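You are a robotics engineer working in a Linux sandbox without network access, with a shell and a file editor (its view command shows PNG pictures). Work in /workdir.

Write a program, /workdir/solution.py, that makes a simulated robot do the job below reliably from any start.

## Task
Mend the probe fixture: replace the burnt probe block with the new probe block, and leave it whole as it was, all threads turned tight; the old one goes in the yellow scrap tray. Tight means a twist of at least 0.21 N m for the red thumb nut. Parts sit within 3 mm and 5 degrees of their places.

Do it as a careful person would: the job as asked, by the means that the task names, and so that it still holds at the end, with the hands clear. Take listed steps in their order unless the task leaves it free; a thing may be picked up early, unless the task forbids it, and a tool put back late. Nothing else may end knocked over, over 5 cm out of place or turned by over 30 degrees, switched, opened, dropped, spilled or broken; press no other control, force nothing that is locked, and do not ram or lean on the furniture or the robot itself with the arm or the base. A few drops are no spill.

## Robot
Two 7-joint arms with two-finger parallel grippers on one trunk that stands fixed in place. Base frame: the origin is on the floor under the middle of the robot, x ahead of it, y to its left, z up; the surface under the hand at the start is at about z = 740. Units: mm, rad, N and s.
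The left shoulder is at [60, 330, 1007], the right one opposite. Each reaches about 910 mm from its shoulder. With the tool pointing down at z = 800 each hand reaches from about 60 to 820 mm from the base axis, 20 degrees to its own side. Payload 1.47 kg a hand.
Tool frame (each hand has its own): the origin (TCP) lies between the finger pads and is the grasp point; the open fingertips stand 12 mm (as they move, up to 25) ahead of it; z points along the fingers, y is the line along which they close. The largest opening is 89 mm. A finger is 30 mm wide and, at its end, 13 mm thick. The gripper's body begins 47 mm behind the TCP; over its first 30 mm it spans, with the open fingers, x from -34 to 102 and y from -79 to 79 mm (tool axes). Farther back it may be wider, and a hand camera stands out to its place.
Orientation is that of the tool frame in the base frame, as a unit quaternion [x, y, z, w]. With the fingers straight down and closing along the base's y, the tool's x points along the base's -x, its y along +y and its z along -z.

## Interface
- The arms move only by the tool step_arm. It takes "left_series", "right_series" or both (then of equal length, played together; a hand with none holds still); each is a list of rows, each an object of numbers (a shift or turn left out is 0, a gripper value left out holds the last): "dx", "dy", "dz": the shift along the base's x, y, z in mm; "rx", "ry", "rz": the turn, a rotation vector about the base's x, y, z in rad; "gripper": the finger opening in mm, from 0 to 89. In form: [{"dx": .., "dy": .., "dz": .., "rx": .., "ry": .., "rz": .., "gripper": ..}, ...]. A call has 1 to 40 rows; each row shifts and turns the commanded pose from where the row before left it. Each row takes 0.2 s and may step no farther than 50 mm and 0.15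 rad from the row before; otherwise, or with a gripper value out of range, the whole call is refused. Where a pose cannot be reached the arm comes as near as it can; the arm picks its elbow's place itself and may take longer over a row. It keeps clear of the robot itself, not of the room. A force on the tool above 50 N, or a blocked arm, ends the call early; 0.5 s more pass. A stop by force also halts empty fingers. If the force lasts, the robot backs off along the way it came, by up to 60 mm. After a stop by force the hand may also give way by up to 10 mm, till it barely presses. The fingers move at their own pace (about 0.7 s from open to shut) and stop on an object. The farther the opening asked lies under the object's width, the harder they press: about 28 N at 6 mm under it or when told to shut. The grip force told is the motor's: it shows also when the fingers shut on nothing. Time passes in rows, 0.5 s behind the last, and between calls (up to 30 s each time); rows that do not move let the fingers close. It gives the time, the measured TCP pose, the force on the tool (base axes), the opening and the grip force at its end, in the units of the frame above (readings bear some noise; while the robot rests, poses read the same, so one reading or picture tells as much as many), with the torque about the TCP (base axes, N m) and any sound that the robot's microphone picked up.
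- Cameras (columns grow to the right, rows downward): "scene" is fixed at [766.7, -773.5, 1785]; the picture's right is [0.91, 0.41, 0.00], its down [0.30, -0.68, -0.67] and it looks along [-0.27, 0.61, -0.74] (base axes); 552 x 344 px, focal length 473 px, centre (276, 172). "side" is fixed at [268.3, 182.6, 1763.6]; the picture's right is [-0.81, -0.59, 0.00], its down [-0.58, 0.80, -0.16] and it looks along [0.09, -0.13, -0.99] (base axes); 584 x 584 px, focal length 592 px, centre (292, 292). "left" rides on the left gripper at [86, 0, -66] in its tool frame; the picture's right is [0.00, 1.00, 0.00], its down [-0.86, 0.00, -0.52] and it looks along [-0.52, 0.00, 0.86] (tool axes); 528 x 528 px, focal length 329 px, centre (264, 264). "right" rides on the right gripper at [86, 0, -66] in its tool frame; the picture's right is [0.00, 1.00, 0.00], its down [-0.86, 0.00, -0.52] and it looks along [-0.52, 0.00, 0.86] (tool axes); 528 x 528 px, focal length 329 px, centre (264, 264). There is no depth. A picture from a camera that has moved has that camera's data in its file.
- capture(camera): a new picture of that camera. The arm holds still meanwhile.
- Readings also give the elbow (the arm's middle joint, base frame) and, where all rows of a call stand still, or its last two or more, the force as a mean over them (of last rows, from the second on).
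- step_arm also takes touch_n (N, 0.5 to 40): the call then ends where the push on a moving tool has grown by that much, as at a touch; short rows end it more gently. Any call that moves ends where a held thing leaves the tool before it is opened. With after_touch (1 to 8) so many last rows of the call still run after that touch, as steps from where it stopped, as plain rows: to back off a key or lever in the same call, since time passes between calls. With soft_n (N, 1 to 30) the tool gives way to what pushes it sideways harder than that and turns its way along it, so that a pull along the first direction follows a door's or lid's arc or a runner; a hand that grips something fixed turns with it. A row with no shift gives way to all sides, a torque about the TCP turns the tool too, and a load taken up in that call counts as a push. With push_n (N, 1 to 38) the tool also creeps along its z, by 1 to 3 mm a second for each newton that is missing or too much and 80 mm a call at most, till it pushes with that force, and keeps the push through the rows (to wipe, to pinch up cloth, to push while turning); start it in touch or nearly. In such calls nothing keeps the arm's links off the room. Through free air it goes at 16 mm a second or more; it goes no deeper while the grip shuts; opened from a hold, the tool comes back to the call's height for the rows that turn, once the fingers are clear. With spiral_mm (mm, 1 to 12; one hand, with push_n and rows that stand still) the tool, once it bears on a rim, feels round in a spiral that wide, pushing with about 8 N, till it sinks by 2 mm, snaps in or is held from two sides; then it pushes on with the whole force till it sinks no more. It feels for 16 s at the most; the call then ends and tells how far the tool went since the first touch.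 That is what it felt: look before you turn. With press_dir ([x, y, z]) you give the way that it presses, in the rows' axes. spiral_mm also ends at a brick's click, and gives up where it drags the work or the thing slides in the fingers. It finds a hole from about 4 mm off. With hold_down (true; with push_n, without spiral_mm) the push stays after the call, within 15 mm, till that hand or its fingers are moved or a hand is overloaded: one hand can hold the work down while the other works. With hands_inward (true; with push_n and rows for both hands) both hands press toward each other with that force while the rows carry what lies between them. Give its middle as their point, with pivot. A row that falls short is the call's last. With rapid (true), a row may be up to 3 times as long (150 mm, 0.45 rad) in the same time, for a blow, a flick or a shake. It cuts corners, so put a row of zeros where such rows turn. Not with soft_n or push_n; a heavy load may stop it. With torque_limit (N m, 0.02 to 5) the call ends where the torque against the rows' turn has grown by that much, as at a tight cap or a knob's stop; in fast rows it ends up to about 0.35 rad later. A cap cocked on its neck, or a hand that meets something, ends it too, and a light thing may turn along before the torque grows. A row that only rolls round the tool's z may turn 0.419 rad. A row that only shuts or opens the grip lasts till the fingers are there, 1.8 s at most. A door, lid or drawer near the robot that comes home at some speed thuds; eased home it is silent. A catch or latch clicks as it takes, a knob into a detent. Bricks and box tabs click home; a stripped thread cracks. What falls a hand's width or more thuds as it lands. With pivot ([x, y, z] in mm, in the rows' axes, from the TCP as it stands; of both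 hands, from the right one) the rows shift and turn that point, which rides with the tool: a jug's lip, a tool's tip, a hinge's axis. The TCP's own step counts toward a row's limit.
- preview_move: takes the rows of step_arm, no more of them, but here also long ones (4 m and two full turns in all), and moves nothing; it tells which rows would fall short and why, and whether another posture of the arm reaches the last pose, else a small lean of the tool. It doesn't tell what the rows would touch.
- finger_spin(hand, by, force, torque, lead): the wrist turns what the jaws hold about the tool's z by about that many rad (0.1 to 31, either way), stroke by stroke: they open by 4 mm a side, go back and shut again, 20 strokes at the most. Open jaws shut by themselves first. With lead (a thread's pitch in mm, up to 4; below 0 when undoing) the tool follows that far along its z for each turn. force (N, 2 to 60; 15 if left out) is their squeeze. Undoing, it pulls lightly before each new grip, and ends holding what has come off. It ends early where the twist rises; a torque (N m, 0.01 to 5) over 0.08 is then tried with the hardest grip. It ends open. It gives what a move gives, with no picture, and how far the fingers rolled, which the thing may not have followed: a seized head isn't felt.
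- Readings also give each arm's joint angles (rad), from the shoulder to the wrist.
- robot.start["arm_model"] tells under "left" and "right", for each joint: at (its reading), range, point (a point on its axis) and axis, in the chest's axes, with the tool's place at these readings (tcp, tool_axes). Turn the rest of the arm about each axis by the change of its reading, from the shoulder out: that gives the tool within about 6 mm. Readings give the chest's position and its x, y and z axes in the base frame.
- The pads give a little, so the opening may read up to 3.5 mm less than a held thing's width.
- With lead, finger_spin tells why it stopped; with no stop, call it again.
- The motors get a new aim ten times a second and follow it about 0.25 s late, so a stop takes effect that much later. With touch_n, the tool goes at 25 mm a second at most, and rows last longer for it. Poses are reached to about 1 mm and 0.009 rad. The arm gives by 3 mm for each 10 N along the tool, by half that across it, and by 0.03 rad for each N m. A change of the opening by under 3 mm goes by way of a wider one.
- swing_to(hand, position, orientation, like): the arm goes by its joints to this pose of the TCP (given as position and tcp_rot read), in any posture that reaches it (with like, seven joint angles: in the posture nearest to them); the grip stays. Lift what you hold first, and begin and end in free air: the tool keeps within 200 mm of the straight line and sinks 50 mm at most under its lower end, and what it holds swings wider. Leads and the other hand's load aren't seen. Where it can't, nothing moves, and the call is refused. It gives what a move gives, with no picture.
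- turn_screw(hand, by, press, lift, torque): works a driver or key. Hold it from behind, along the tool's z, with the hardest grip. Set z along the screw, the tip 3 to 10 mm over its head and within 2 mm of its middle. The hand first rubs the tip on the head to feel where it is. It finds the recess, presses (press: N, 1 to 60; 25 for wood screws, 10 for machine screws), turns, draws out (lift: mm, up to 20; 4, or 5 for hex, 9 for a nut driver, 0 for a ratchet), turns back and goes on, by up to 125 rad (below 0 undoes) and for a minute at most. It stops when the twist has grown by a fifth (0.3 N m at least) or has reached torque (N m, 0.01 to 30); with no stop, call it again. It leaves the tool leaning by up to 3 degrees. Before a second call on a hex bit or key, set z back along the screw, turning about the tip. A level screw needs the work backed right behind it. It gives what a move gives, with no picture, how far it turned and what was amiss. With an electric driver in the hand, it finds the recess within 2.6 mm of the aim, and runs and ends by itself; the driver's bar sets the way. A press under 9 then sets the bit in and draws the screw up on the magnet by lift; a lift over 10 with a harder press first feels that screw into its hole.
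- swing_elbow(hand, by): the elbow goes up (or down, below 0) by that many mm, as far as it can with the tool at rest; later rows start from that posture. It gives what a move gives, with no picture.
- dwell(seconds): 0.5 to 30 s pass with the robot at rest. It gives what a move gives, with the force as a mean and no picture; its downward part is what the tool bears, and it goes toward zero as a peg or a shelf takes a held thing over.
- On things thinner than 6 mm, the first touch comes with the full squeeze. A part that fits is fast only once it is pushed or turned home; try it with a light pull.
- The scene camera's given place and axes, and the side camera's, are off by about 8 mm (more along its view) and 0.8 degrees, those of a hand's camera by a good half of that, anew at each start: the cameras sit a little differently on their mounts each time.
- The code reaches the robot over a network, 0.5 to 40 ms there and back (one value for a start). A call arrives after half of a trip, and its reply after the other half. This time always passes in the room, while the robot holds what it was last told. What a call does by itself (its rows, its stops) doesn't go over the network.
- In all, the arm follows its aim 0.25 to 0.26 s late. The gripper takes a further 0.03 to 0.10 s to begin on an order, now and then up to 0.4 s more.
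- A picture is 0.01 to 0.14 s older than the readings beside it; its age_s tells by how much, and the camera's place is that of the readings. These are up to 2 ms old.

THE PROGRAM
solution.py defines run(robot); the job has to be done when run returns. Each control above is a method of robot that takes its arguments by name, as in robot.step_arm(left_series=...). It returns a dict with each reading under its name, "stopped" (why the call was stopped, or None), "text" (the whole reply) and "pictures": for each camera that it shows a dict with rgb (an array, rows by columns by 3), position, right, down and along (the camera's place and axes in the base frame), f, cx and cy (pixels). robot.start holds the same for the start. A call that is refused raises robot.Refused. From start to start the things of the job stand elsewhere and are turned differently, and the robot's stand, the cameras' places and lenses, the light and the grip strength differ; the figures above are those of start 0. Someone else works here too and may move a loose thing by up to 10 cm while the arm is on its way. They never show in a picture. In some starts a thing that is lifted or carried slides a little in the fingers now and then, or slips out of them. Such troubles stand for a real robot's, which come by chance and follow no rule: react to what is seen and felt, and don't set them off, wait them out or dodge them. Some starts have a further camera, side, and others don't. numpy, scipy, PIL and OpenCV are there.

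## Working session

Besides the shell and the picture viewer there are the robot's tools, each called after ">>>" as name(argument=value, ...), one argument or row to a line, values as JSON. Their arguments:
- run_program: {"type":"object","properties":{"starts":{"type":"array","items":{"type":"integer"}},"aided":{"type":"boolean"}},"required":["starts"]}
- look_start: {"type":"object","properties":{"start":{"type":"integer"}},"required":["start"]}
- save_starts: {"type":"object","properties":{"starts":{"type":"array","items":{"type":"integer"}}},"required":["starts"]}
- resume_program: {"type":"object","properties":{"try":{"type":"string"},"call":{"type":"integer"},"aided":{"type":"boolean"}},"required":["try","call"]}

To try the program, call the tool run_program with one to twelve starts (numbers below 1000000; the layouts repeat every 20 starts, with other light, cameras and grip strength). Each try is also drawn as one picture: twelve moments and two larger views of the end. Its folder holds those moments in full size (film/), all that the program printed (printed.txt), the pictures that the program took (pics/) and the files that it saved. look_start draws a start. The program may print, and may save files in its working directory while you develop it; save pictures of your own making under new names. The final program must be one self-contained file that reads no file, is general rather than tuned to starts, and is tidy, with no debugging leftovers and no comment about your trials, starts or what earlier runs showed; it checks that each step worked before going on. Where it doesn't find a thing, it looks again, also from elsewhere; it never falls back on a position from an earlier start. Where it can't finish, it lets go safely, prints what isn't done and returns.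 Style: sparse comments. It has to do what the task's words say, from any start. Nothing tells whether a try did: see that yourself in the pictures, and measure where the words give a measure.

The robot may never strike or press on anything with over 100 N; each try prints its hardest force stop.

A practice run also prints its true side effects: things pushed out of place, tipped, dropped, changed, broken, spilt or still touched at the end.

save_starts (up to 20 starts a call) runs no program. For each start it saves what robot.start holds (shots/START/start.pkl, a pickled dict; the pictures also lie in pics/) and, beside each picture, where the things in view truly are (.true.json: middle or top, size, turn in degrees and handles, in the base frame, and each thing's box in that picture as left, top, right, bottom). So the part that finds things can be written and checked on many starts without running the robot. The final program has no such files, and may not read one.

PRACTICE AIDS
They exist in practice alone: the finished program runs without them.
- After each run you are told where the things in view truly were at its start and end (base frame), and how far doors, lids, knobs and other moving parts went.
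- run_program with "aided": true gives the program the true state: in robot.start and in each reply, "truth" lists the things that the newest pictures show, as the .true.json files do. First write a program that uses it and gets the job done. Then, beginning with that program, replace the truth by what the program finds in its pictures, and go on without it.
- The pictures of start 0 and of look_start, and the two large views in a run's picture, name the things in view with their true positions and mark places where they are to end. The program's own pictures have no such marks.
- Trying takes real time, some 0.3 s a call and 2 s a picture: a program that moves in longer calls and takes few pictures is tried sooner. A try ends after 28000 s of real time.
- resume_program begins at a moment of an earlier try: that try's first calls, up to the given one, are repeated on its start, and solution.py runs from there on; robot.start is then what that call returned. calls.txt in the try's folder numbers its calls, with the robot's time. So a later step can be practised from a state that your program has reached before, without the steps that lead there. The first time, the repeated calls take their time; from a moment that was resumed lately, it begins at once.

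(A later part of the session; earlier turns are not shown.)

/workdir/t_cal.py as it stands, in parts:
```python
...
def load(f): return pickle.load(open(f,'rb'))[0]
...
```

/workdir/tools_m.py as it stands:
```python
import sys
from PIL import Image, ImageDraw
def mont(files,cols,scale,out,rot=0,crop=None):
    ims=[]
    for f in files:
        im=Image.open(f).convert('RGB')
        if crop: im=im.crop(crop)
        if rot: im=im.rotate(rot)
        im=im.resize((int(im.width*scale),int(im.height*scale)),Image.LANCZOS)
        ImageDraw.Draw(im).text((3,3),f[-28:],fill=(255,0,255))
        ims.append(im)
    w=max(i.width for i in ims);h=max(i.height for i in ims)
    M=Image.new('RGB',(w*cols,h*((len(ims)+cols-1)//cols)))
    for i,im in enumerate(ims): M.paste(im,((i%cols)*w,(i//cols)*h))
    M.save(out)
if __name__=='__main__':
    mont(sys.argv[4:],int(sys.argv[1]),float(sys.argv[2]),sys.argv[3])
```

View /workdir/my/a.png

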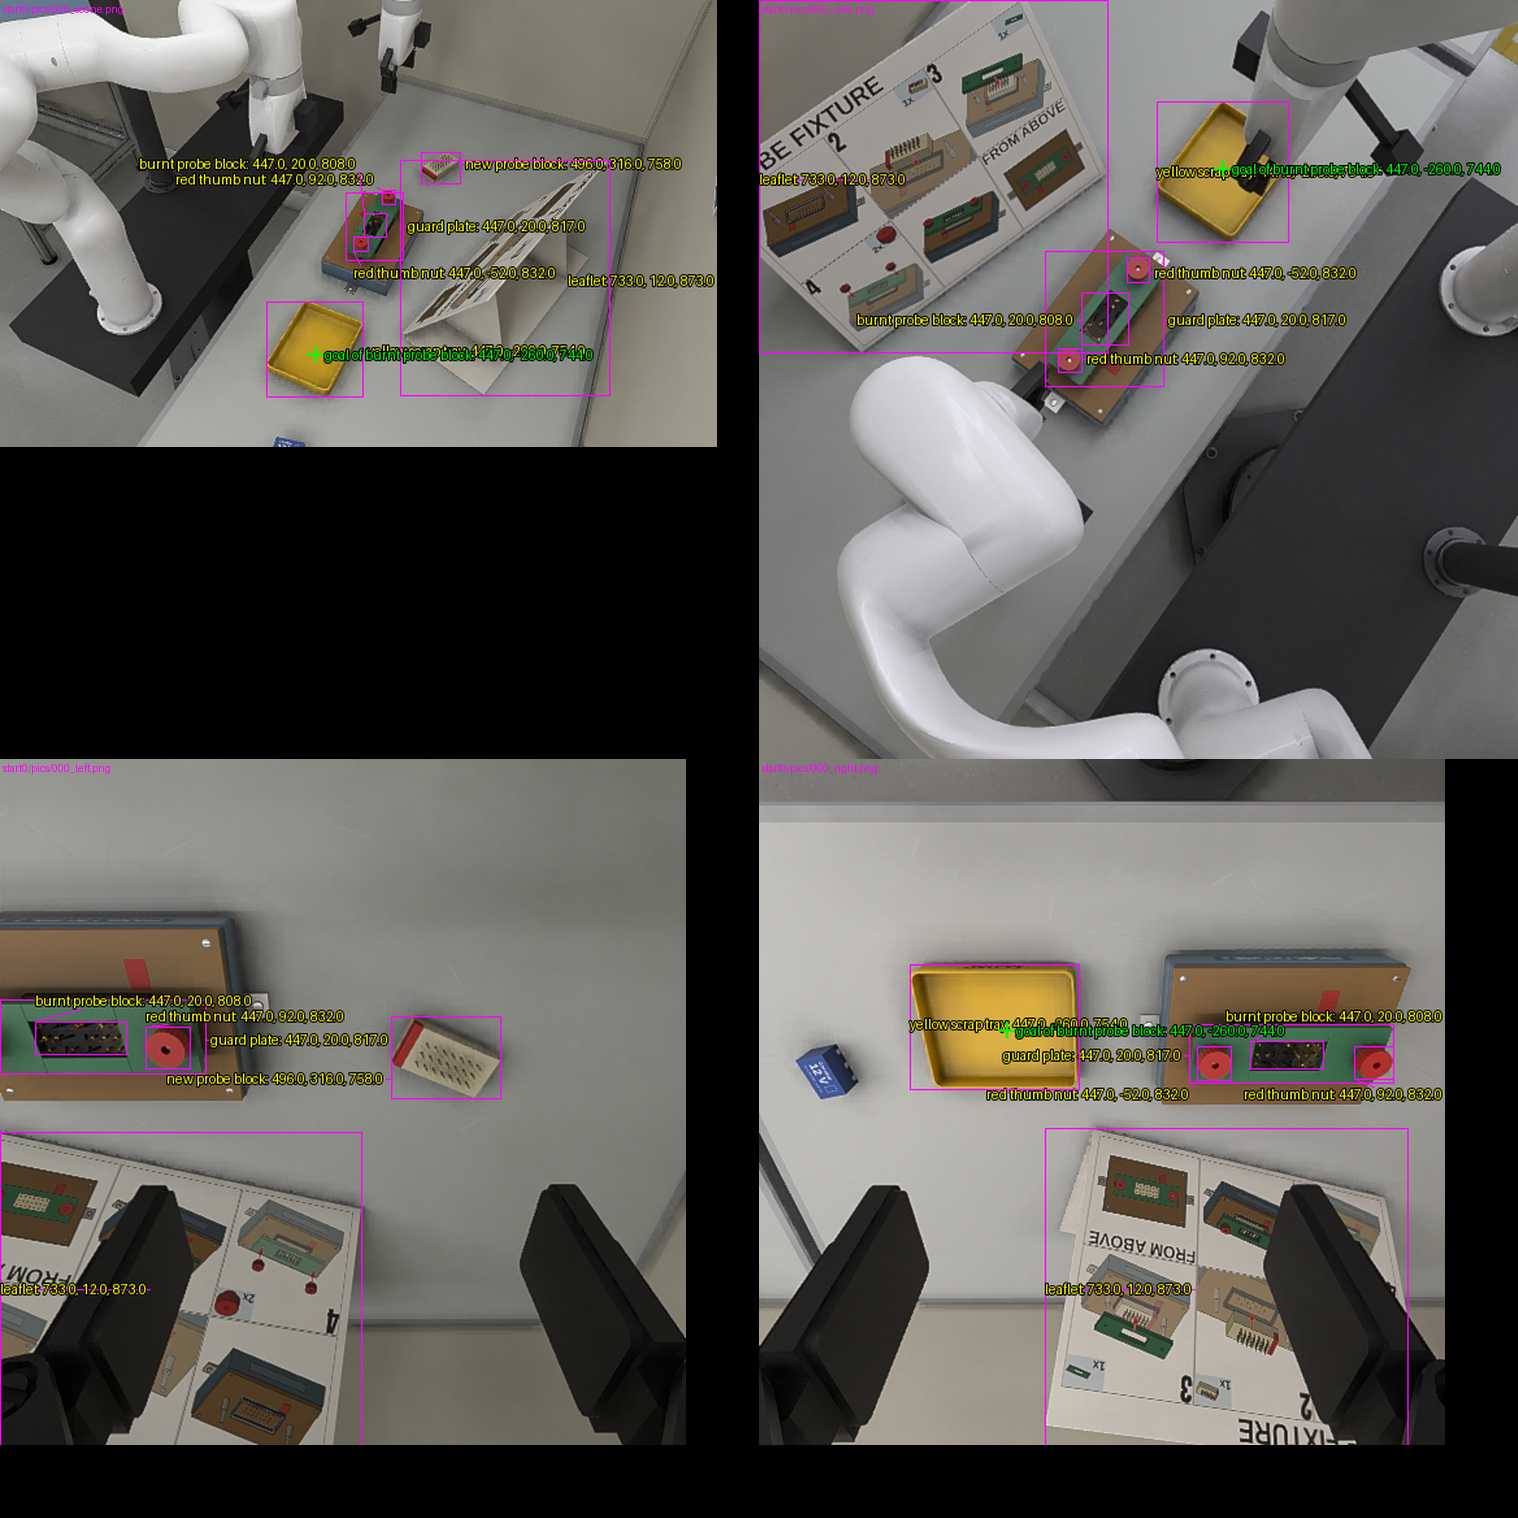

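View /workdir/my/b.png

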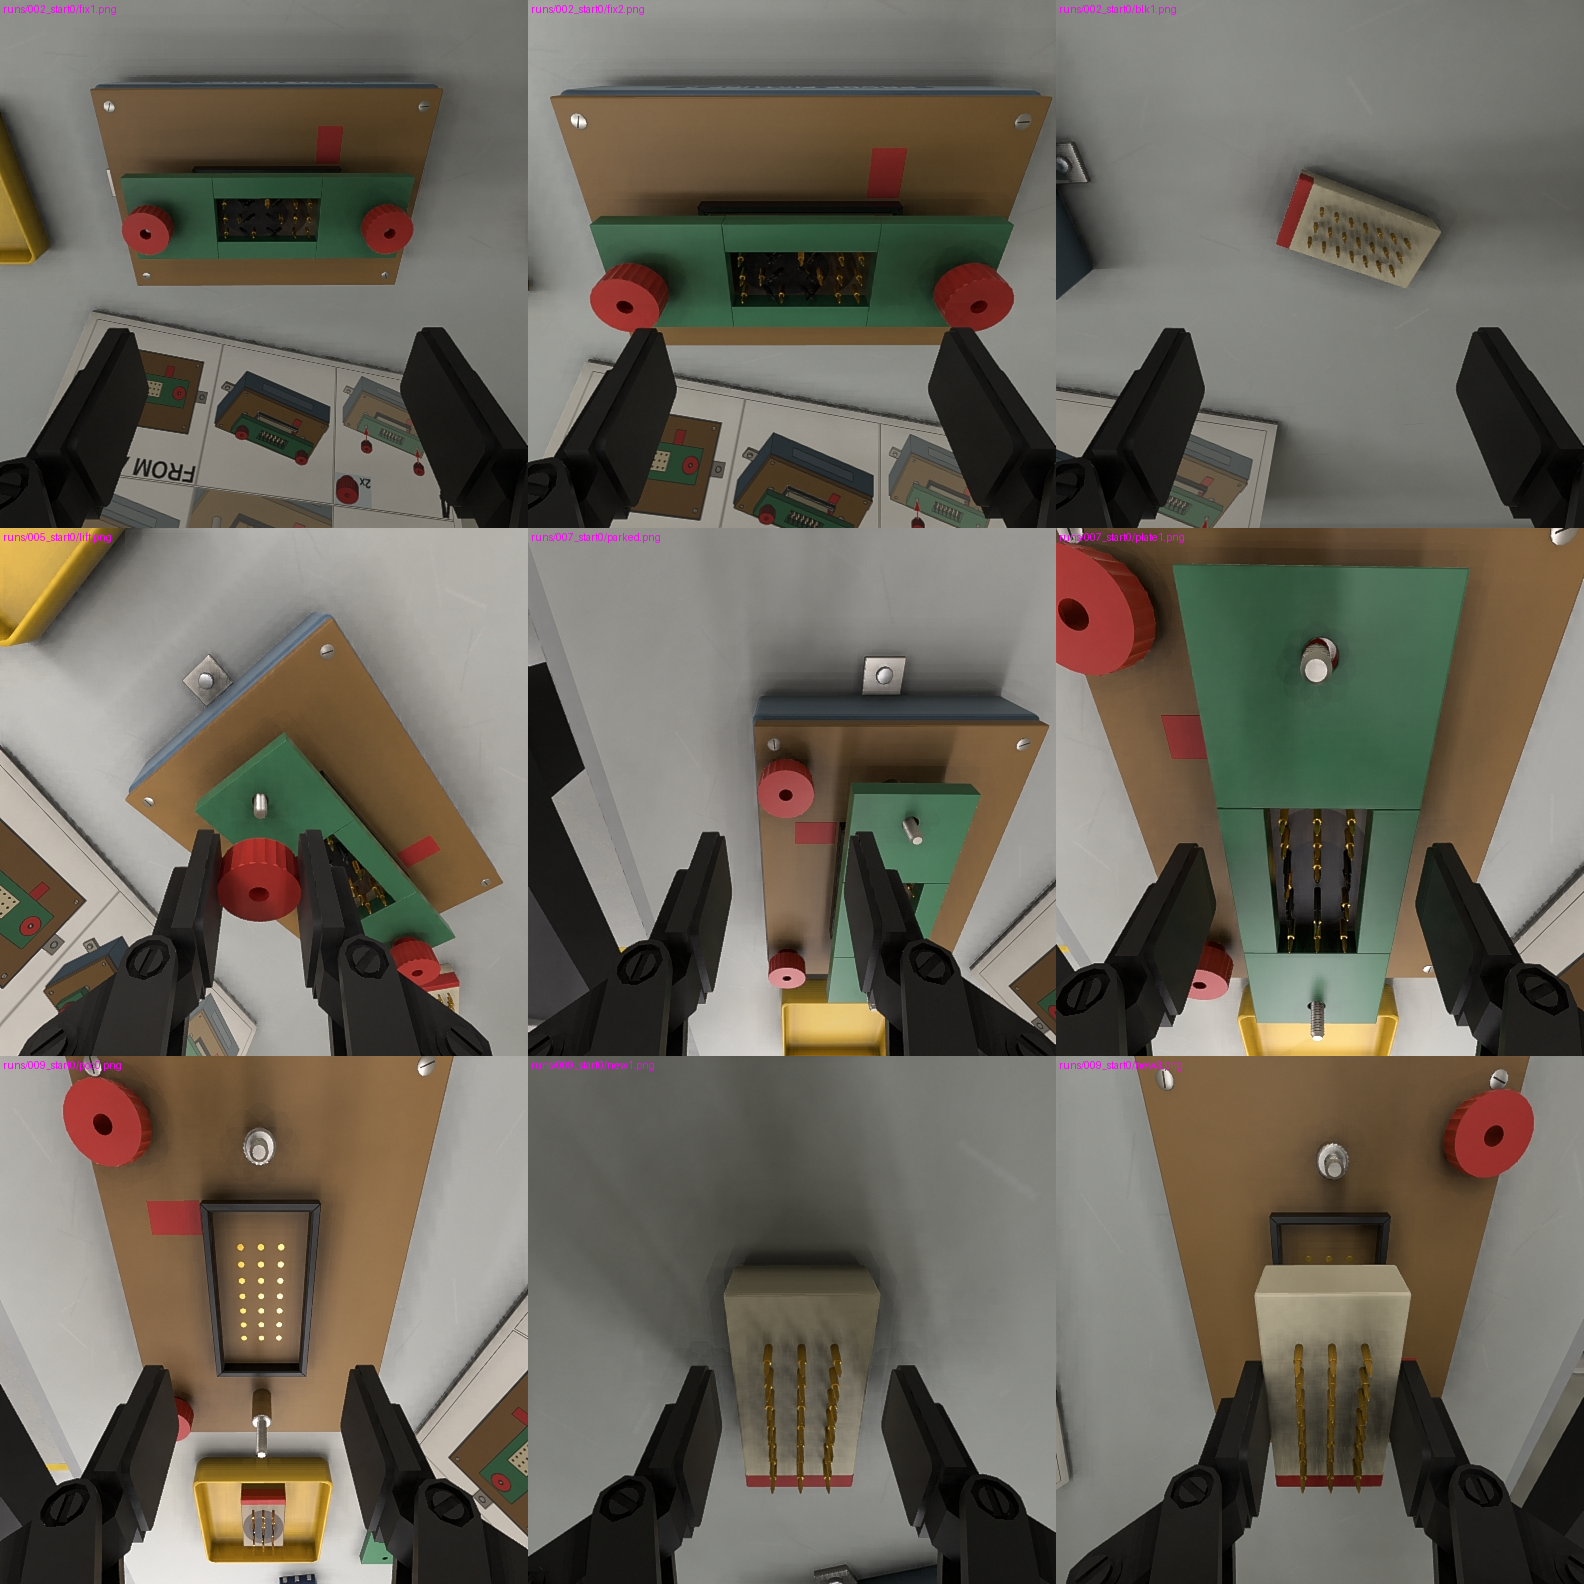

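```bash
cd /workdir && cat > tools_lay.py <<'E'
import json,glob,pickle,numpy as np
for s in range(20):
    T={}
    for f in glob.glob(f'shots/{s}/pics/*.true.json'):
        for t in json.load(open(f))['things']:
            T.setdefault(t['name'],t)
    st=pickle.load(open(f'shots/{s}/start.pkl','rb'))
    g=lambda n:(T[n].get('centre')[:2],T[n]['yaw']) if n in T else None
    print(s,'fix',g('guard plate'),'new',g('new probe block'),'leaf',g('leaflet'),'tray',g('yellow scrap tray'),'L',np.round(st['left_position']),'R',np.round(st['right_position']),list(st['pictures'])[-1:], len(st['pictures']))
E
python3 tools_lay.py; python3 -c "
import pickle
st=pickle.load(open('shots/3/start.pkl','rb'))
print(st.keys()); print(st['text']); print(st['arm_model']); print({k:v for k,v in st['pictures']['left'].items() if k!='rgb'})"
```

```text
0 fix ([447.0, 20.0], -90.0) new ([496.0, 316.0], 66.0) leaf ([733.0, 12.0], -106.0) tray ([447.0, -260.0], -90.0) L [ 406.  222. 1055.] R [ 360. -155. 1119.] ['side'] 4
1 fix ([547.0, 20.0], -90.0) new ([643.0, 246.0], -133.0) leaf None tray ([547.0, -260.0], -90.0) L [ 368.  133. 1094.] R [ 439. -147. 1052.] ['side'] 4
2 fix ([547.0, 20.0], -90.0) new ([475.0, 231.0], 127.0) leaf None tray ([547.0, -260.0], -90.0) L [ 415.  204. 1053.] R [ 357. -161. 1126.] ['side'] 4
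3 fix ([397.0, 20.0], -90.0) new ([517.0, 221.0], 176.0) leaf ([739.0, 28.0], -92.0) tray ([397.0, -260.0], -90.0) L [ 422.  190. 1022.] R [ 352. -172. 1124.] ['side'] 4
4 fix ([547.0, 20.0], -90.0) new ([686.0, 257.0], -89.0) leaf None tray ([547.0, -260.0], -90.0) L [ 423.  187. 1040.] R [ 432. -166. 1030.] ['side'] 4
5 fix ([397.0, -80.0], -90.0) new ([491.0, 237.0], -159.0) leaf ([697.0, -20.0], -99.0) tray ([397.0, -360.0], -90.0) L [ 445.  126. 1033.] R [ 440. -308. 1033.] ['side'] 4
6 fix ([447.0, 20.0], -90.0) new ([596.0, -6.0], 141.0) leaf ([769.0, -27.0], -92.0) tray ([447.0, -260.0], -90.0) L [ 438.  148. 1044.] R [ 450. -240. 1097.] ['side'] 4
7 fix ([397.0, -80.0], -90.0) new ([522.0, 127.0], 121.0) leaf ([727.0, -105.0], -93.0) tray ([397.0, -360.0], -90.0) L [461.  40. 997.] R [ 386. -254. 1110.] ['side'] 4
8 fix ([447.0, 20.0], -90.0) new ([390.0, 253.0], 20.0) leaf ([736.0, -21.0], -96.0) tray ([447.0, -260.0], -90.0) L [ 362.  150. 1084.] R [ 440. -143. 1043.] ['side'] 4
9 fix ([497.0, -30.0], -90.0) new ([627.0, 170.0], 141.0) leaf None tray ([497.0, -310.0], -90.0) L [ 437.  152. 1045.] R [ 418. -199. 1018.] ['side'] 4
10 fix ([397.0, 20.0], -90.0) new ([421.0, 242.0], -152.0) leaf ([755.0, 151.0], -82.0) tray ([397.0, -260.0], -90.0) L [ 437.  154. 1061.] R [ 427. -178. 1076.] ['side'] 4
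11 fix ([497.0, 70.0], -90.0) new ([717.0, 349.0], 124.0) leaf None tray ([497.0, -210.0], -90.0) L [ 514.  350. 1037.] R [ 375. -113. 1090.] ['side'] 4
12 fix ([497.0, 20.0], -90.0) new ([535.0, 210.0], 136.0) leaf ([736.0, 129.0], -93.0) tray ([497.0, -260.0], -90.0) L [ 425.  182. 1024.] R [ 375. -113. 1109.] ['side'] 4
13 fix ([497.0, 20.0], -90.0) new ([628.0, 349.0], -124.0) leaf None tray ([497.0, -260.0], -90.0) L [ 431.  170. 1070.] R [ 446. -122. 1056.] ['side'] 4
14 fix ([497.0, 20.0], -90.0) new ([722.0, 331.0], -87.0) leaf None tray ([497.0, -260.0], -90.0) L [ 407.  221. 1082.] R [ 366. -139. 1108.] ['side'] 4
15 fix ([397.0, -130.0], -90.0) new ([470.0, 127.0], 16.0) leaf ([645.0, -268.0], -93.0) tray ([397.0, -410.0], -90.0) L [ 389.   48. 1061.] R [ 390. -394. 1075.] ['side'] 4
16 fix ([497.0, -30.0], -90.0) new ([496.0, 270.0], -13.0) leaf None tray ([497.0, -310.0], -90.0) L [ 423.  188. 1055.] R [ 358. -159. 1098.] ['side'] 4
17 fix ([397.0, -30.0], -90.0) new ([298.0, 199.0], 148.0) leaf ([648.0, -142.0], -72.0) tray ([397.0, -310.0], -90.0) L [ 447.  119. 1044.] R [ 396. -239. 1079.] ['side'] 4
18 fix ([447.0, 20.0], -90.0) new ([581.0, 225.0], 166.0) leaf None tray ([447.0, -260.0], -90.0) L [ 421.  192. 1026.] R [ 428. -177. 1035.] ['side'] 4
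19 fix ([397.0, 20.0], -90.0) new ([461.0, 370.0], -93.0) leaf ([663.0, -113.0], -93.0) tray ([397.0, -260.0], -90.0) L [ 355.  166. 1091.] R [ 359. -156. 1109.] ['side'] 4
dict_keys(['stopped', 'text', 'time_s', 'left_position', 'left_tcp_rot', 'left_ft_force', 'left_moment', 'left_opening', 'left_gripper_force', 'left_joint angles', 'left_elbow', 'right_position', 'right_tcp_rot', 'right_ft_force', 'right_moment', 'right_opening', 'right_gripper_force', 'right_joint angles', 'right_elbow', 'chest position', 'chest axes', 'pictures', 'arm_model'])
time_s: 0.0
left_position: [421.9, 190.2, 1021.6]
left_tcp_rot: [0.0, 1.0, 0.0, 0.0]
left_ft_force: [0.7, 0.0, 1.0]
left_moment: [-0.01, 0.01, -0.01]
left_opening: 88.8
left_gripper_force: 0.1
left_joint angles: [0.674, -0.318, -0.267, 2.194, -0.087, 1.255, -2.697]
left_elbow: [35.7, 365.1, 1301.4]
right_position: [352.2, -171.7, 1124.5]
right_tcp_rot: [0.0, 1.0, 0.0, 0.0]
right_ft_force: [-0.2, 0.2, 0.5]
right_moment: [0.0, 0.0, -0.03]
right_opening: 88.9
right_gripper_force: 0.0
right_joint angles: [1.124, -0.538, -0.435, 2.03, -0.218, 1.607, -2.405]
right_elbow: [36.6, -435.1, 1283.7]
chest position: [-0.1, -0.1, 1006.9]
chest axes: [[1.0, 0.0, 0.0], [0.0, 1.0, 0.0], [0.0, 0.0, 1.0]]
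{'left': {'at': [0.67352, -0.31695, -0.26773, 2.19353, -0.08692, 1.25542, -2.69601], 'range': [[-3.05433, 3.05433], [-2.02458, 2.05949], [-3.05433, 3.05433], [-0.05236, 3.15905], [-3.05433, 3.05433], [-1.65806, 3.10669], [-3.05433, 3.05433]], 'point': [[60.0, 330.0, 0.0], [60.0, 330.0, 0.0], [-11.4, 386.9, 278.4], [34.9, 367.8, 294.2], [353.2, 223.2, 261.4], [353.2, 223.2, 261.4], [421.8, 190.5, 164.4]], 'axis': [[0.0, 0.0, -1.0], [0.6237, 0.7816, 0.0], [0.2436, -0.1944, -0.9502], [0.4051, 0.9106, -0.0824], [-0.8579, 0.4097, 0.3102], [0.431, 0.9024, 0.0], [0.0, 0.0, 1.0]], 'slides': [False, False, False, False, False, False, False], 'tcp': [421.8, 190.5, 14.6], 'tool_axes': [[-1.0, 0.0, 0.0], [0.0, 1.0, 0.0], [0.0, 0.0, -1.0]]}, 'right': {'at': [1.12329, -0.53809, -0.43476, 2.02912, -0.21799, 1.6078, -2.40594], 'range': [[-3.05433, 3.05433], [-2.02458, 2.05949], [-3.05433, 3.05433], [-0.05236, 3.15905], [-3.05433, 3.05433], [-1.65806, 3.10669], [-3.05433, 3.05433]], 'point': [[60.0, -330.0, 0.0], [60.0, -330.0, 0.0], [-5.0, -465.4, 251.6], [32.6, -438.1, 276.0], [295.6, -222.7, 364.3], [295.6, -222.7, 364.3], [351.9, -171.7, 267.3]], 'axis': [[0.0, 0.0, 1.0], [-0.9015, 0.4328, 0.0], [-0.2218, -0.462, 0.8587], [-0.6611, 0.7185, 0.2159], [0.7409, 0.6706, 0.0369], [-0.6711, 0.7414, -0.0003], [0.0001, -0.0003, -1.0]], 'slides': [False, False, False, False, False, False, False], 'tcp': [351.9, -171.8, 117.5], 'tool_axes': [[-1.0, 0.0001, -0.0001], [0.0001, 1.0, -0.0003], [0.0001, -0.0003, -1.0]]}}
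{'position': array([ 334.8,  190.3, 1087.9]), 'right': array([-4.e-04,  1.e+00, -5.e-04]), 'down': array([8.563e-01, 5.000e-04, 5.164e-01]), 'along': array([ 5.164e-01, -1.000e-04, -8.563e-01]), 'f': 328.8, 'cx': 264.0, 'cy': 264.0, 'age_s': 0.032}
```

```bash
cd /workdir && python3 -c "
from tools_m import mont
mont(['shots/%d/pics/000_left.png'%s for s in range(20)],5,0.62,'my/a.png')
mont(['shots/%d/pics/000_scene.png'%s for s in range(20)],4,0.75,'my/b.png')
"
```

```text
(no output)
```

View /workdir/my/a.png

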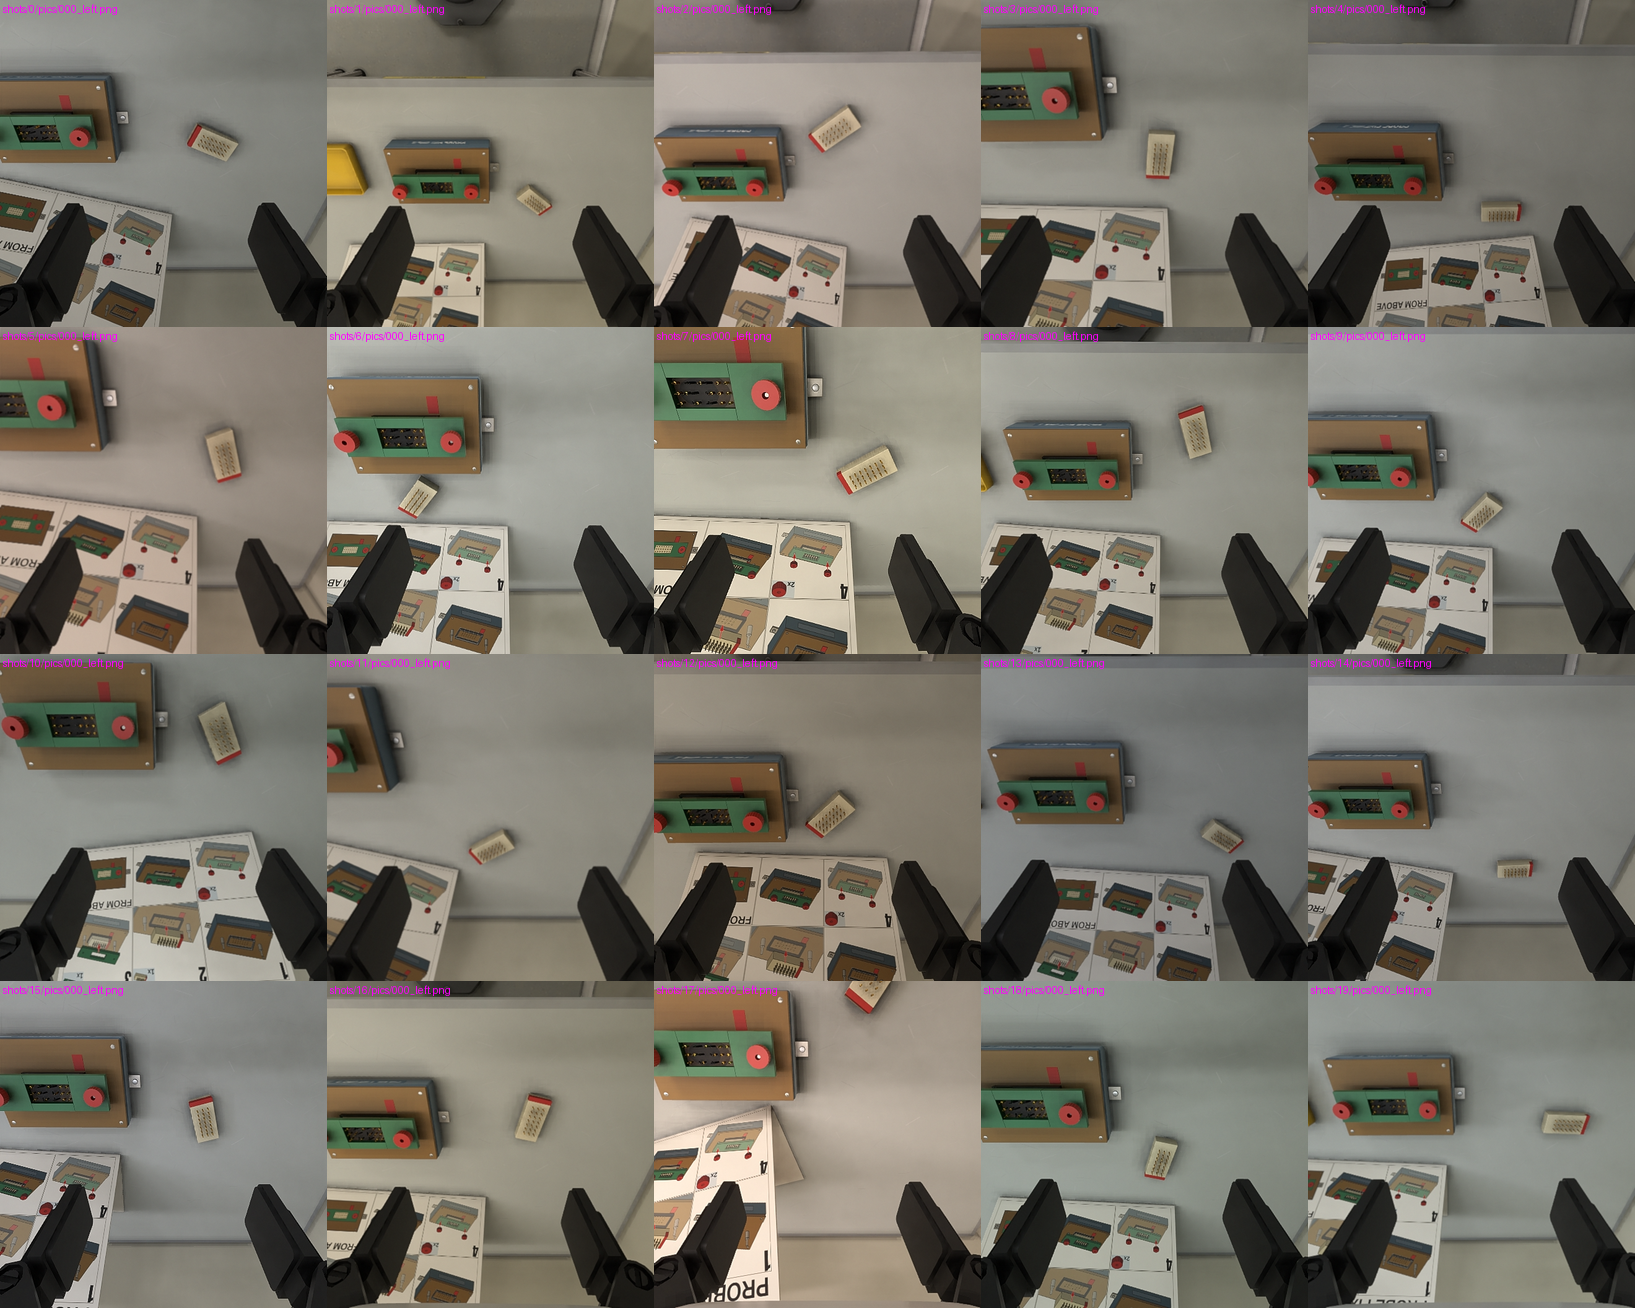

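View /workdir/my/b.png

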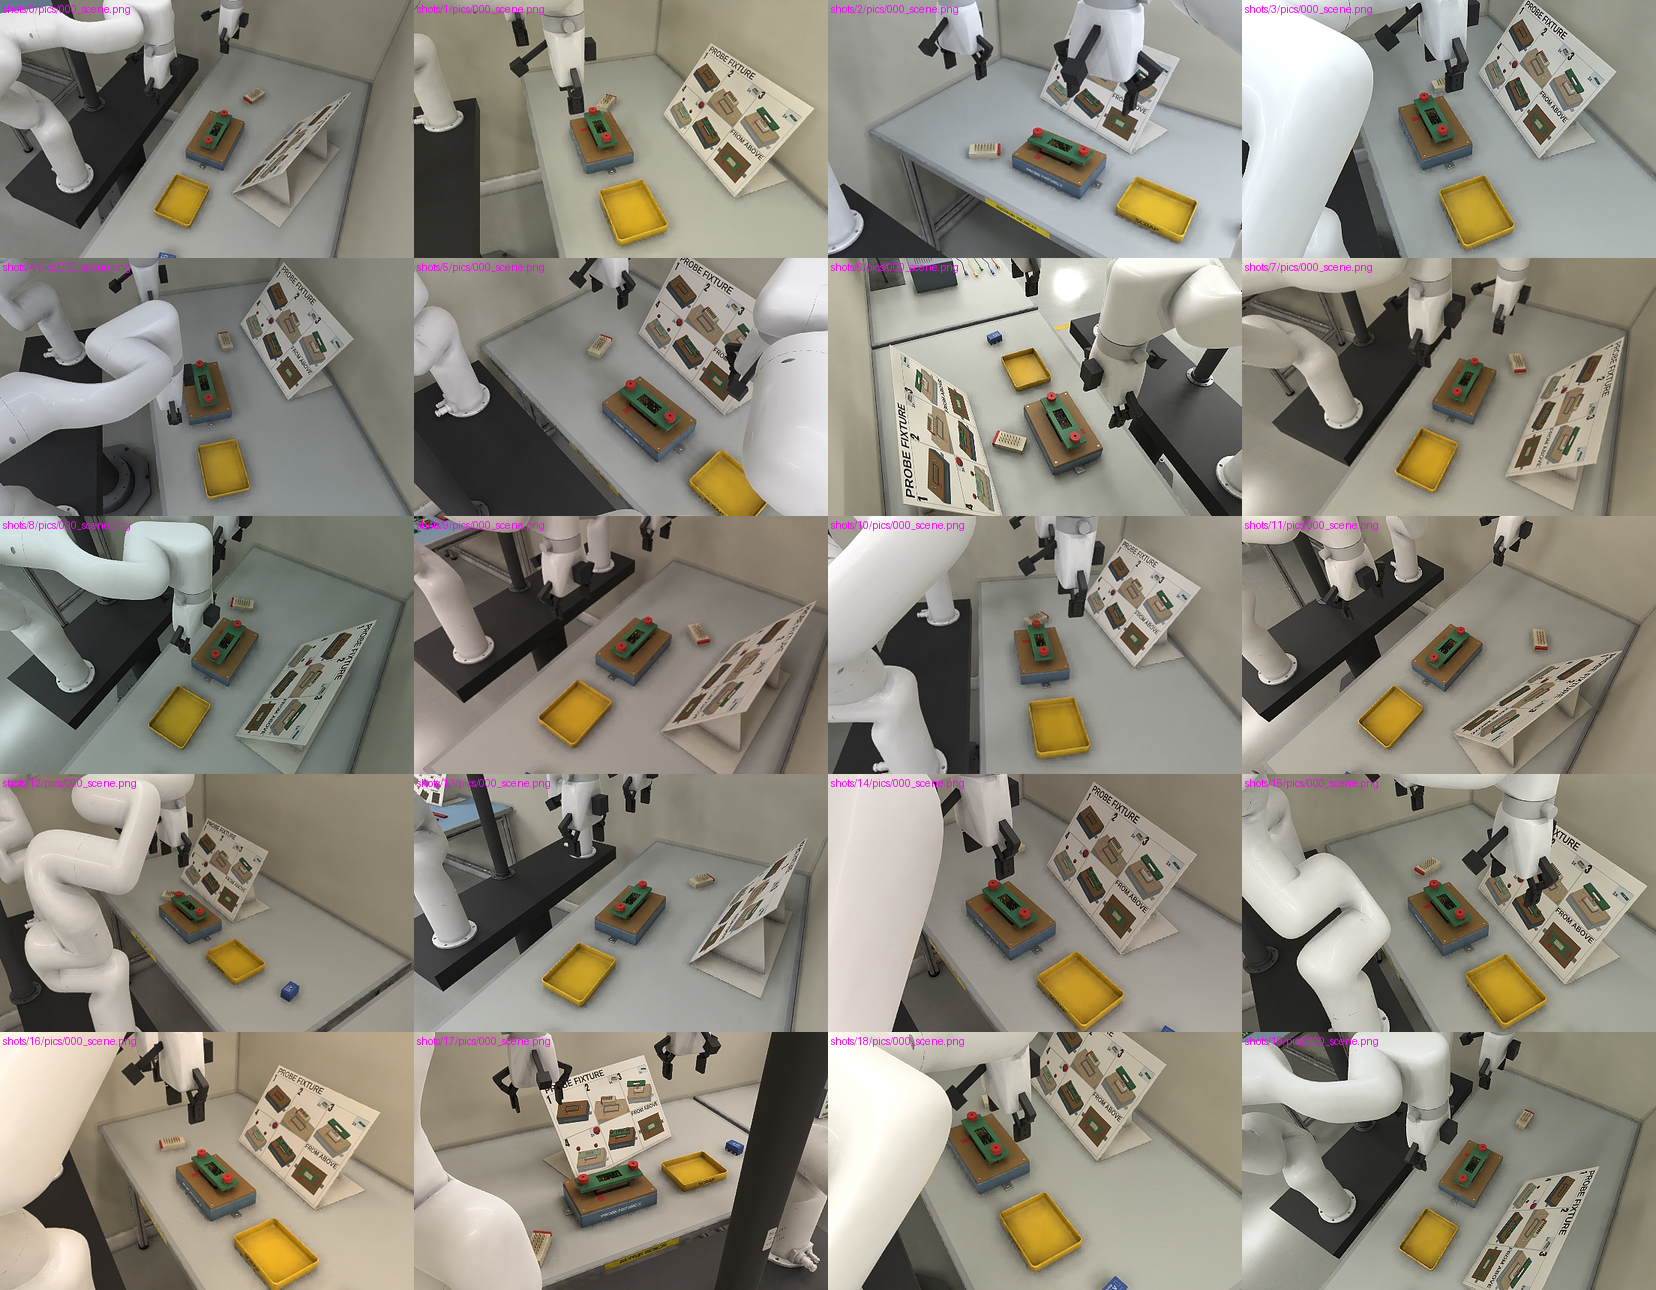

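```bash
cd /workdir && cat runs/0*/printed.txt | grep -o -i "stopped.*" | cut -c1-160 | sed 's/[0-9.-]\+/N/g' | sort | uniq -c | sort -rn | head -20; sed -n '/^def run/,$p' runs/011_start0/solution.py | head -70; tail -25 runs/011_start0/printed.txt | cut -c1-260
```

```text
      8 stopped in row N (right hand): the force on the tool changed by as much as was asked; the commanded pose now lies on the row's line, as far along as the tool g
      6 stopped: the twist at the wrist rose to the torque asked for [N]
      6 stopped in row N (right hand): the force on the tool changed by as much as was asked; the commanded pose now lies on the row's line, as far along as t
      6 stopped in row N (right hand): the force on the tool changed by as much as was asked; the commanded pose now lies on the row's line, as far along as 
      4 stopped in row N (left hand): the force on the tool changed by as much as was asked; the commanded pose now lies on the row's line, as far along as t
      2 stopped: the twist at the wrist rose to the torque asked for
      2 stopped: it has come off its thread and is still held']
      2 stopped in row N (right hand): the torque grew by the amount asked; the commanded pose is now the measured one
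      2 stopped in row N (left hand): the arm was blocked; the commanded pose is now the measured one
      1 stopped: it has come off its thread and is still held
      1 stopped', 'text', 'time_s', 'left_position', 'left_tcp_rot', 'left_ft_force', 'left_moment', 'left_opening', 'left_gripper_force', 'left_joint angles', 'left_el
      1 stopped in row N (right hand): the held thing left the tool; the commanded pose is now the measured one
      1 stopped in row N (right hand): the force on the tool changed by as much as was asked; the commanded pose now lies on the row's line, as far along as the tool go
      1 stopped in row N (right hand): it sank and bears again, or is held from two sides; the commanded pose is now the measured one
def run(robot):
    L,a = arms(robot); a.watch=[]
    x,y=447,92; z=852.5
    def tr():
        o=robot.capture(camera='right')
        return [(t['centre'],t['yaw']) for t in o['truth'] if 'nut' in t['name'] and t['centre'][0]>440]
    a.go([x,y,880],a.yaw_at([x,y],-2.2))
    for i in range(12):
        a.go(grip=38); a.go([x,y,z],a.yaw_at([x,y],-2.2),turn=0.4); a.go(grip=20,rest=1)
        z-=0.6
        a.go([x,y,z],a.yaw_at([x,y],2.2),turn=0.1,torque_limit=0.1); a.show('run'); print(tr())
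        if a.reply['stopped']: break
    a.go(grip=38); a.go([x,y,z],a.yaw_at([x,y],-1),turn=0.4); a.go(grip=20,rest=1)
    y0=a.yaw
    for k in range(40):
        a.go(None,a.y-0.03,rest=1); m1=a.read('moment')[2]; a.call('dwell',seconds=2); 
        print('%.3f'%(a.yaw-y0), m1, a.read('moment'), a.read('opening'), tr() if k%4==0 else '', a.reply['text'].split('\n')[-1][:60] if 'sound' in a.reply['text'] else '')
        if abs(a.read('moment')[2])>0.55: break
    a.go(grip=40,rest=1); print(tr()); a.go([x,y,880])
-0.514 -0.05 [0.0, -0.02, -0.04] 19.8 [] 
-0.542 -0.01 [-0.03, 0.0, 0.02] 19.8  
-0.572 -0.01 [0.0, 0.0, -0.01] 19.8  
-0.602 -0.03 [-0.01, 0.03, -0.01] 19.8  
-0.631 -0.04 [0.01, -0.02, -0.04] 19.8 [] 
-0.660 -0.02 [0.01, -0.01, 0.0] 19.8  
-0.693 0.0 [0.01, 0.0, 0.0] 19.8  
-0.723 -0.01 [-0.03, 0.01, 0.0] 19.8  
-0.756 0.0 [0.0, 0.02, -0.04] 19.8 [] 
-0.782 0.01 [0.03, -0.03, -0.01] 19.8  
-0.814 0.0 [0.0, -0.02, -0.02] 19.8  
-0.846 0.03 [0.0, 0.02, 0.0] 19.8  
-0.869 -0.01 [-0.02, 0.05, 0.01] 19.8 [] 
-0.900 -0.02 [0.01, 0.0, -0.02] 19.8  
-0.933 -0.01 [0.02, -0.02, 0.0] 19.8  
-0.962 0.01 [-0.01, 0.01, 0.01] 19.8  
-0.991 -0.04 [-0.02, -0.02, 0.03] 19.8 [] 
-1.025 -0.02 [0.02, 0.01, -0.03] 19.8  
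-1.052 0.0 [0.01, -0.01, -0.01] 19.8  
-1.084 0.01 [-0.03, 0.0, 0.01] 19.8  
-1.114 0.0 [-0.02, -0.01, 0.0] 19.8 [] 
-1.144 0.02 [-0.02, -0.03, -0.02] 19.8  
-1.175 -0.02 [-0.02, 0.01, 0.01] 19.8  
-1.201 0.0 [-0.01, 0.02, -0.01] 19.8  
[]
```

```bash
cd /workdir && python3 - <<'E'
import pickle,glob
for s in range(20):
    st=pickle.load(open(f'shots/{s}/start.pkl','rb'))
    print(s,st['left_joint angles'],st['left_elbow'],st['right_joint angles'], st['pictures']['left']['f'], st['pictures']['right']['f'])
for f in sorted(glob.glob('runs/009_start0/*.pkl')):
    p,st,tr=pickle.load(open(f,'rb'))
    h='left' if 'new' in f else 'right'
    print(f,st[h+'_position'],st[h+'_opening'],[(t['name'][:5],t.get('centre'),t['yaw'],t.get('tilt')) for t in tr if 'block' in t['name']])
E
ls runs/010_start0 runs/011_start0; cat runs/009_start0/pics/$(ls runs/009_start0/pics | grep json | head -1)
```

```text
0 [0.646, -0.415, -0.279, 2.175, -0.113, 1.368, -2.73] [11.0, 385.0, 1295.8] [1.119, -0.483, -0.429, 2.012, -0.195, 1.574, -2.409] 328.8 328.8
1 [0.942, -0.394, -0.295, 2.046, -0.113, 1.477, -2.461] [32.6, 392.5, 1296.6] [1.515, -0.356, -0.908, 2.0, -0.286, 1.374, -2.445] 328.8 328.8
2 [0.663, -0.361, -0.271, 2.142, -0.098, 1.351, -2.71] [23.3, 377.5, 1297.7] [1.141, -0.503, -0.443, 2.0, -0.208, 1.602, -2.402] 328.8 328.8
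3 [0.674, -0.318, -0.267, 2.194, -0.087, 1.255, -2.697] [35.7, 365.1, 1301.4] [1.124, -0.538, -0.435, 2.03, -0.218, 1.607, -2.405] 328.8 328.8
4 [0.681, -0.312, -0.265, 2.136, -0.084, 1.307, -2.691] [35.6, 366.0, 1298.6] [1.443, -0.407, -0.873, 2.101, -0.319, 1.323, -2.449] 328.8 328.8
5 [0.911, -0.157, -0.393, 2.009, -0.063, 1.279, -2.602] [76.7, 340.7, 1303.6] [1.131, -0.564, -0.852, 2.166, -0.421, 1.388, -2.697] 328.8 328.8
6 [0.703, -0.206, -0.23, 2.033, -0.049, 1.311, -2.651] [59.7, 345.5, 1302.4] [1.695, -0.721, -0.997, 1.897, -0.59, 1.669, -2.372] 328.8 328.8
7 [0.433, 0.068, 0.199, 1.876, -0.014, 1.201, -2.505] [120.0, 290.8, 1295.3] [1.325, -0.719, -0.705, 2.053, -0.443, 1.667, -2.433] 328.8 328.8
8 [1.101, -0.483, -0.429, 2.117, -0.195, 1.471, -2.405] [34.8, 424.0, 1289.7] [1.468, -0.318, -0.88, 2.018, -0.25, 1.337, -2.471] 328.8 328.8
9 [0.702, -0.215, -0.234, 2.039, -0.051, 1.314, -2.655] [59.1, 347.6, 1304.1] [1.4, -0.543, -0.855, 2.203, -0.414, 1.337, -2.419] 328.8 328.8
10 [0.702, -0.222, -0.234, 1.998, -0.052, 1.36, -2.656] [55.9, 349.1, 1304.2] [1.454, -0.463, -0.841, 2.002, -0.34, 1.466, -2.436] 328.8 328.8
11 [-1.517, -0.394, 1.269, 1.915, 0.384, 1.365, 2.787] [107.6, 229.5, 1284.0] [0.969, -0.339, -0.298, 2.014, -0.098, 1.454, -2.445] 328.8 328.8
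12 [1.237, -0.398, -0.726, 2.162, -0.272, 1.292, -2.513] [67.4, 415.3, 1291.1] [0.969, -0.33, -0.295, 1.951, -0.094, 1.508, -2.447] 328.8 328.8
13 [1.026, -0.302, -0.525, 2.007, -0.152, 1.398, -2.595] [60.3, 379.8, 1302.3] [0.785, -0.143, -0.271, 1.937, -0.038, 1.344, -2.615] 328.8 328.8
14 [0.641, -0.405, -0.265, 2.091, -0.105, 1.443, -2.733] [12.1, 379.1, 1296.4] [1.004, -0.417, -0.342, 2.012, -0.136, 1.524, -2.447] 328.8 328.8
15 [0.586, -0.157, 0.113, 1.941, 0.017, 1.358, -2.447] [62.6, 323.0, 1304.5] [-1.047, -0.635, 0.611, 2.173, 0.349, 1.513, 2.588] 328.8 328.8
16 [1.178, -0.403, -0.665, 2.089, -0.248, 1.381, -2.539] [60.1, 414.7, 1292.0] [1.122, -0.51, -0.442, 2.089, -0.211, 1.522, -2.4] 328.8 328.8
17 [0.915, -0.141, -0.387, 1.96, -0.056, 1.312, -2.597] [80.7, 339.6, 1306.6] [1.333, -0.684, -0.745, 2.119, -0.443, 1.562, -2.426] 328.8 328.8
18 [0.674, -0.321, -0.269, 2.183, -0.087, 1.269, -2.697] [32.3, 370.0, 1300.8] [1.431, -0.456, -0.859, 2.112, -0.347, 1.353, -2.438] 328.8 328.8
19 [0.925, -0.503, -0.309, 2.133, -0.148, 1.492, -2.478] [13.0, 416.2, 1288.3] [1.042, -0.48, -0.38, 2.051, -0.173, 1.541, -2.435] 328.8 328.8
runs/009_start0/new0.pkl [495.2, 317.5, 850.3] 59.9 [('new p', [496.0, 316.0, 758.0], 66.0, 0), ('burnt', [447.0, -259.0, 762.0], -90.0, 0)]
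runs/009_start0/new1.pkl [496.9, 316.3, 777.1] 59.9 [('new p', [496.0, 316.0, 758.0], 66.0, 0), ('burnt', [447.0, -259.0, 762.0], -90.0, 0)]
runs/009_start0/new2.pkl [496.5, 317.4, 776.9] 44.1 [('new p', [496.0, 316.0, 758.0], 66.0, 0), ('burnt', [447.0, -259.0, 762.0], -90.0, 0)]
runs/009_start0/new3.pkl [447.6, 20.6, 876.3] 44.1 [('new p', [448.0, 21.0, 857.0], -90.0, 0), ('burnt', [447.0, -259.0, 762.0], -90.0, 0)]
runs/009_start0/new4.pkl [446.4, 19.5, 826.9] 44.1 [('new p', [447.0, 20.0, 808.0], -90.0, 0), ('burnt', [447.0, -259.0, 762.0], -90.0, 0)]
runs/009_start0/new5.pkl [447.5, 19.7, 880.2] 58.2 [('new p', [447.0, 20.0, 808.0], -90.0, 0), ('burnt', [447.0, -259.0, 762.0], -90.0, 0)]
runs/009_start0/old4.pkl [446.5, 21.2, 875.2] 44.4 [('new p', [496.0, 316.0, 758.0], 66.0, 0), ('burnt', [447.0, 21.0, 858.0], -90.0, 0)]
runs/009_start0/old5.pkl [447.2, -258.2, 875.2] 44.4 [('new p', [496.0, 316.0, 758.0], 66.0, 0), ('burnt', [447.0, -258.0, 858.0], -90.0, 0)]
runs/009_start0/old6.pkl [447.4, -261.2, 881.0] 60.0 [('new p', [496.0, 316.0, 758.0], 66.0, 0), ('burnt', [447.0, -259.0, 762.0], -90.0, 0)]
runs/009_start0/plate4.pkl [598.9, -297.5, 859.2] 71.6 [('new p', [496.0, 316.0, 758.0], 66.0, 0), ('burnt', [447.0, 20.0, 808.0], -90.0, 0)]
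runs/009_start0/poc0.pkl [447.1, 17.1, 882.2] 60.0 [('new p', [496.0, 316.0, 758.0], 66.0, 0), ('burnt', [447.0, -259.0, 762.0], -90.0, 0)]
runs/009_start0/poc1.pkl [447.1, 18.2, 846.1] 60.0 [('new p', [496.0, 316.0, 758.0], 66.0, 0), ('burnt', [447.0, -259.0, 762.0], -90.0, 0)]
runs/009_start0/poc2.pkl [446.7, 20.1, 879.7] 60.0 [('new p', [496.0, 316.0, 758.0], 66.0, 0), ('burnt', [447.0, -259.0, 762.0], -90.0, 0)]
runs/009_start0/poc3.pkl [447.2, 21.0, 858.8] 60.0 [('new p', [496.0, 316.0, 758.0], 66.0, 0), ('burnt', [447.0, -259.0, 762.0], -90.0, 0)]
runs/010_start0:
calls.txt
film
film.png
over.pkl
over.png
pics
pl.pkl
pl.png
printed.txt
r.pkl
r.png
solution.py
sp.pkl
sp.png
st.pkl
st.png
t.pkl
t.png
touch.pkl
touch.png

runs/011_start0:
calls.txt
film
film.png
pics
printed.txt
solution.py
{"position": [446.6, 106.4, 934.6], "right": [1.0, 0.0024, 0.0017], "down": [0.0012, -0.853, 0.5219], "along": [0.0027, -0.5219, -0.853], "f": 328.8, "cx": 264.0, "cy": 264.0, "age_s": 0.04}
```

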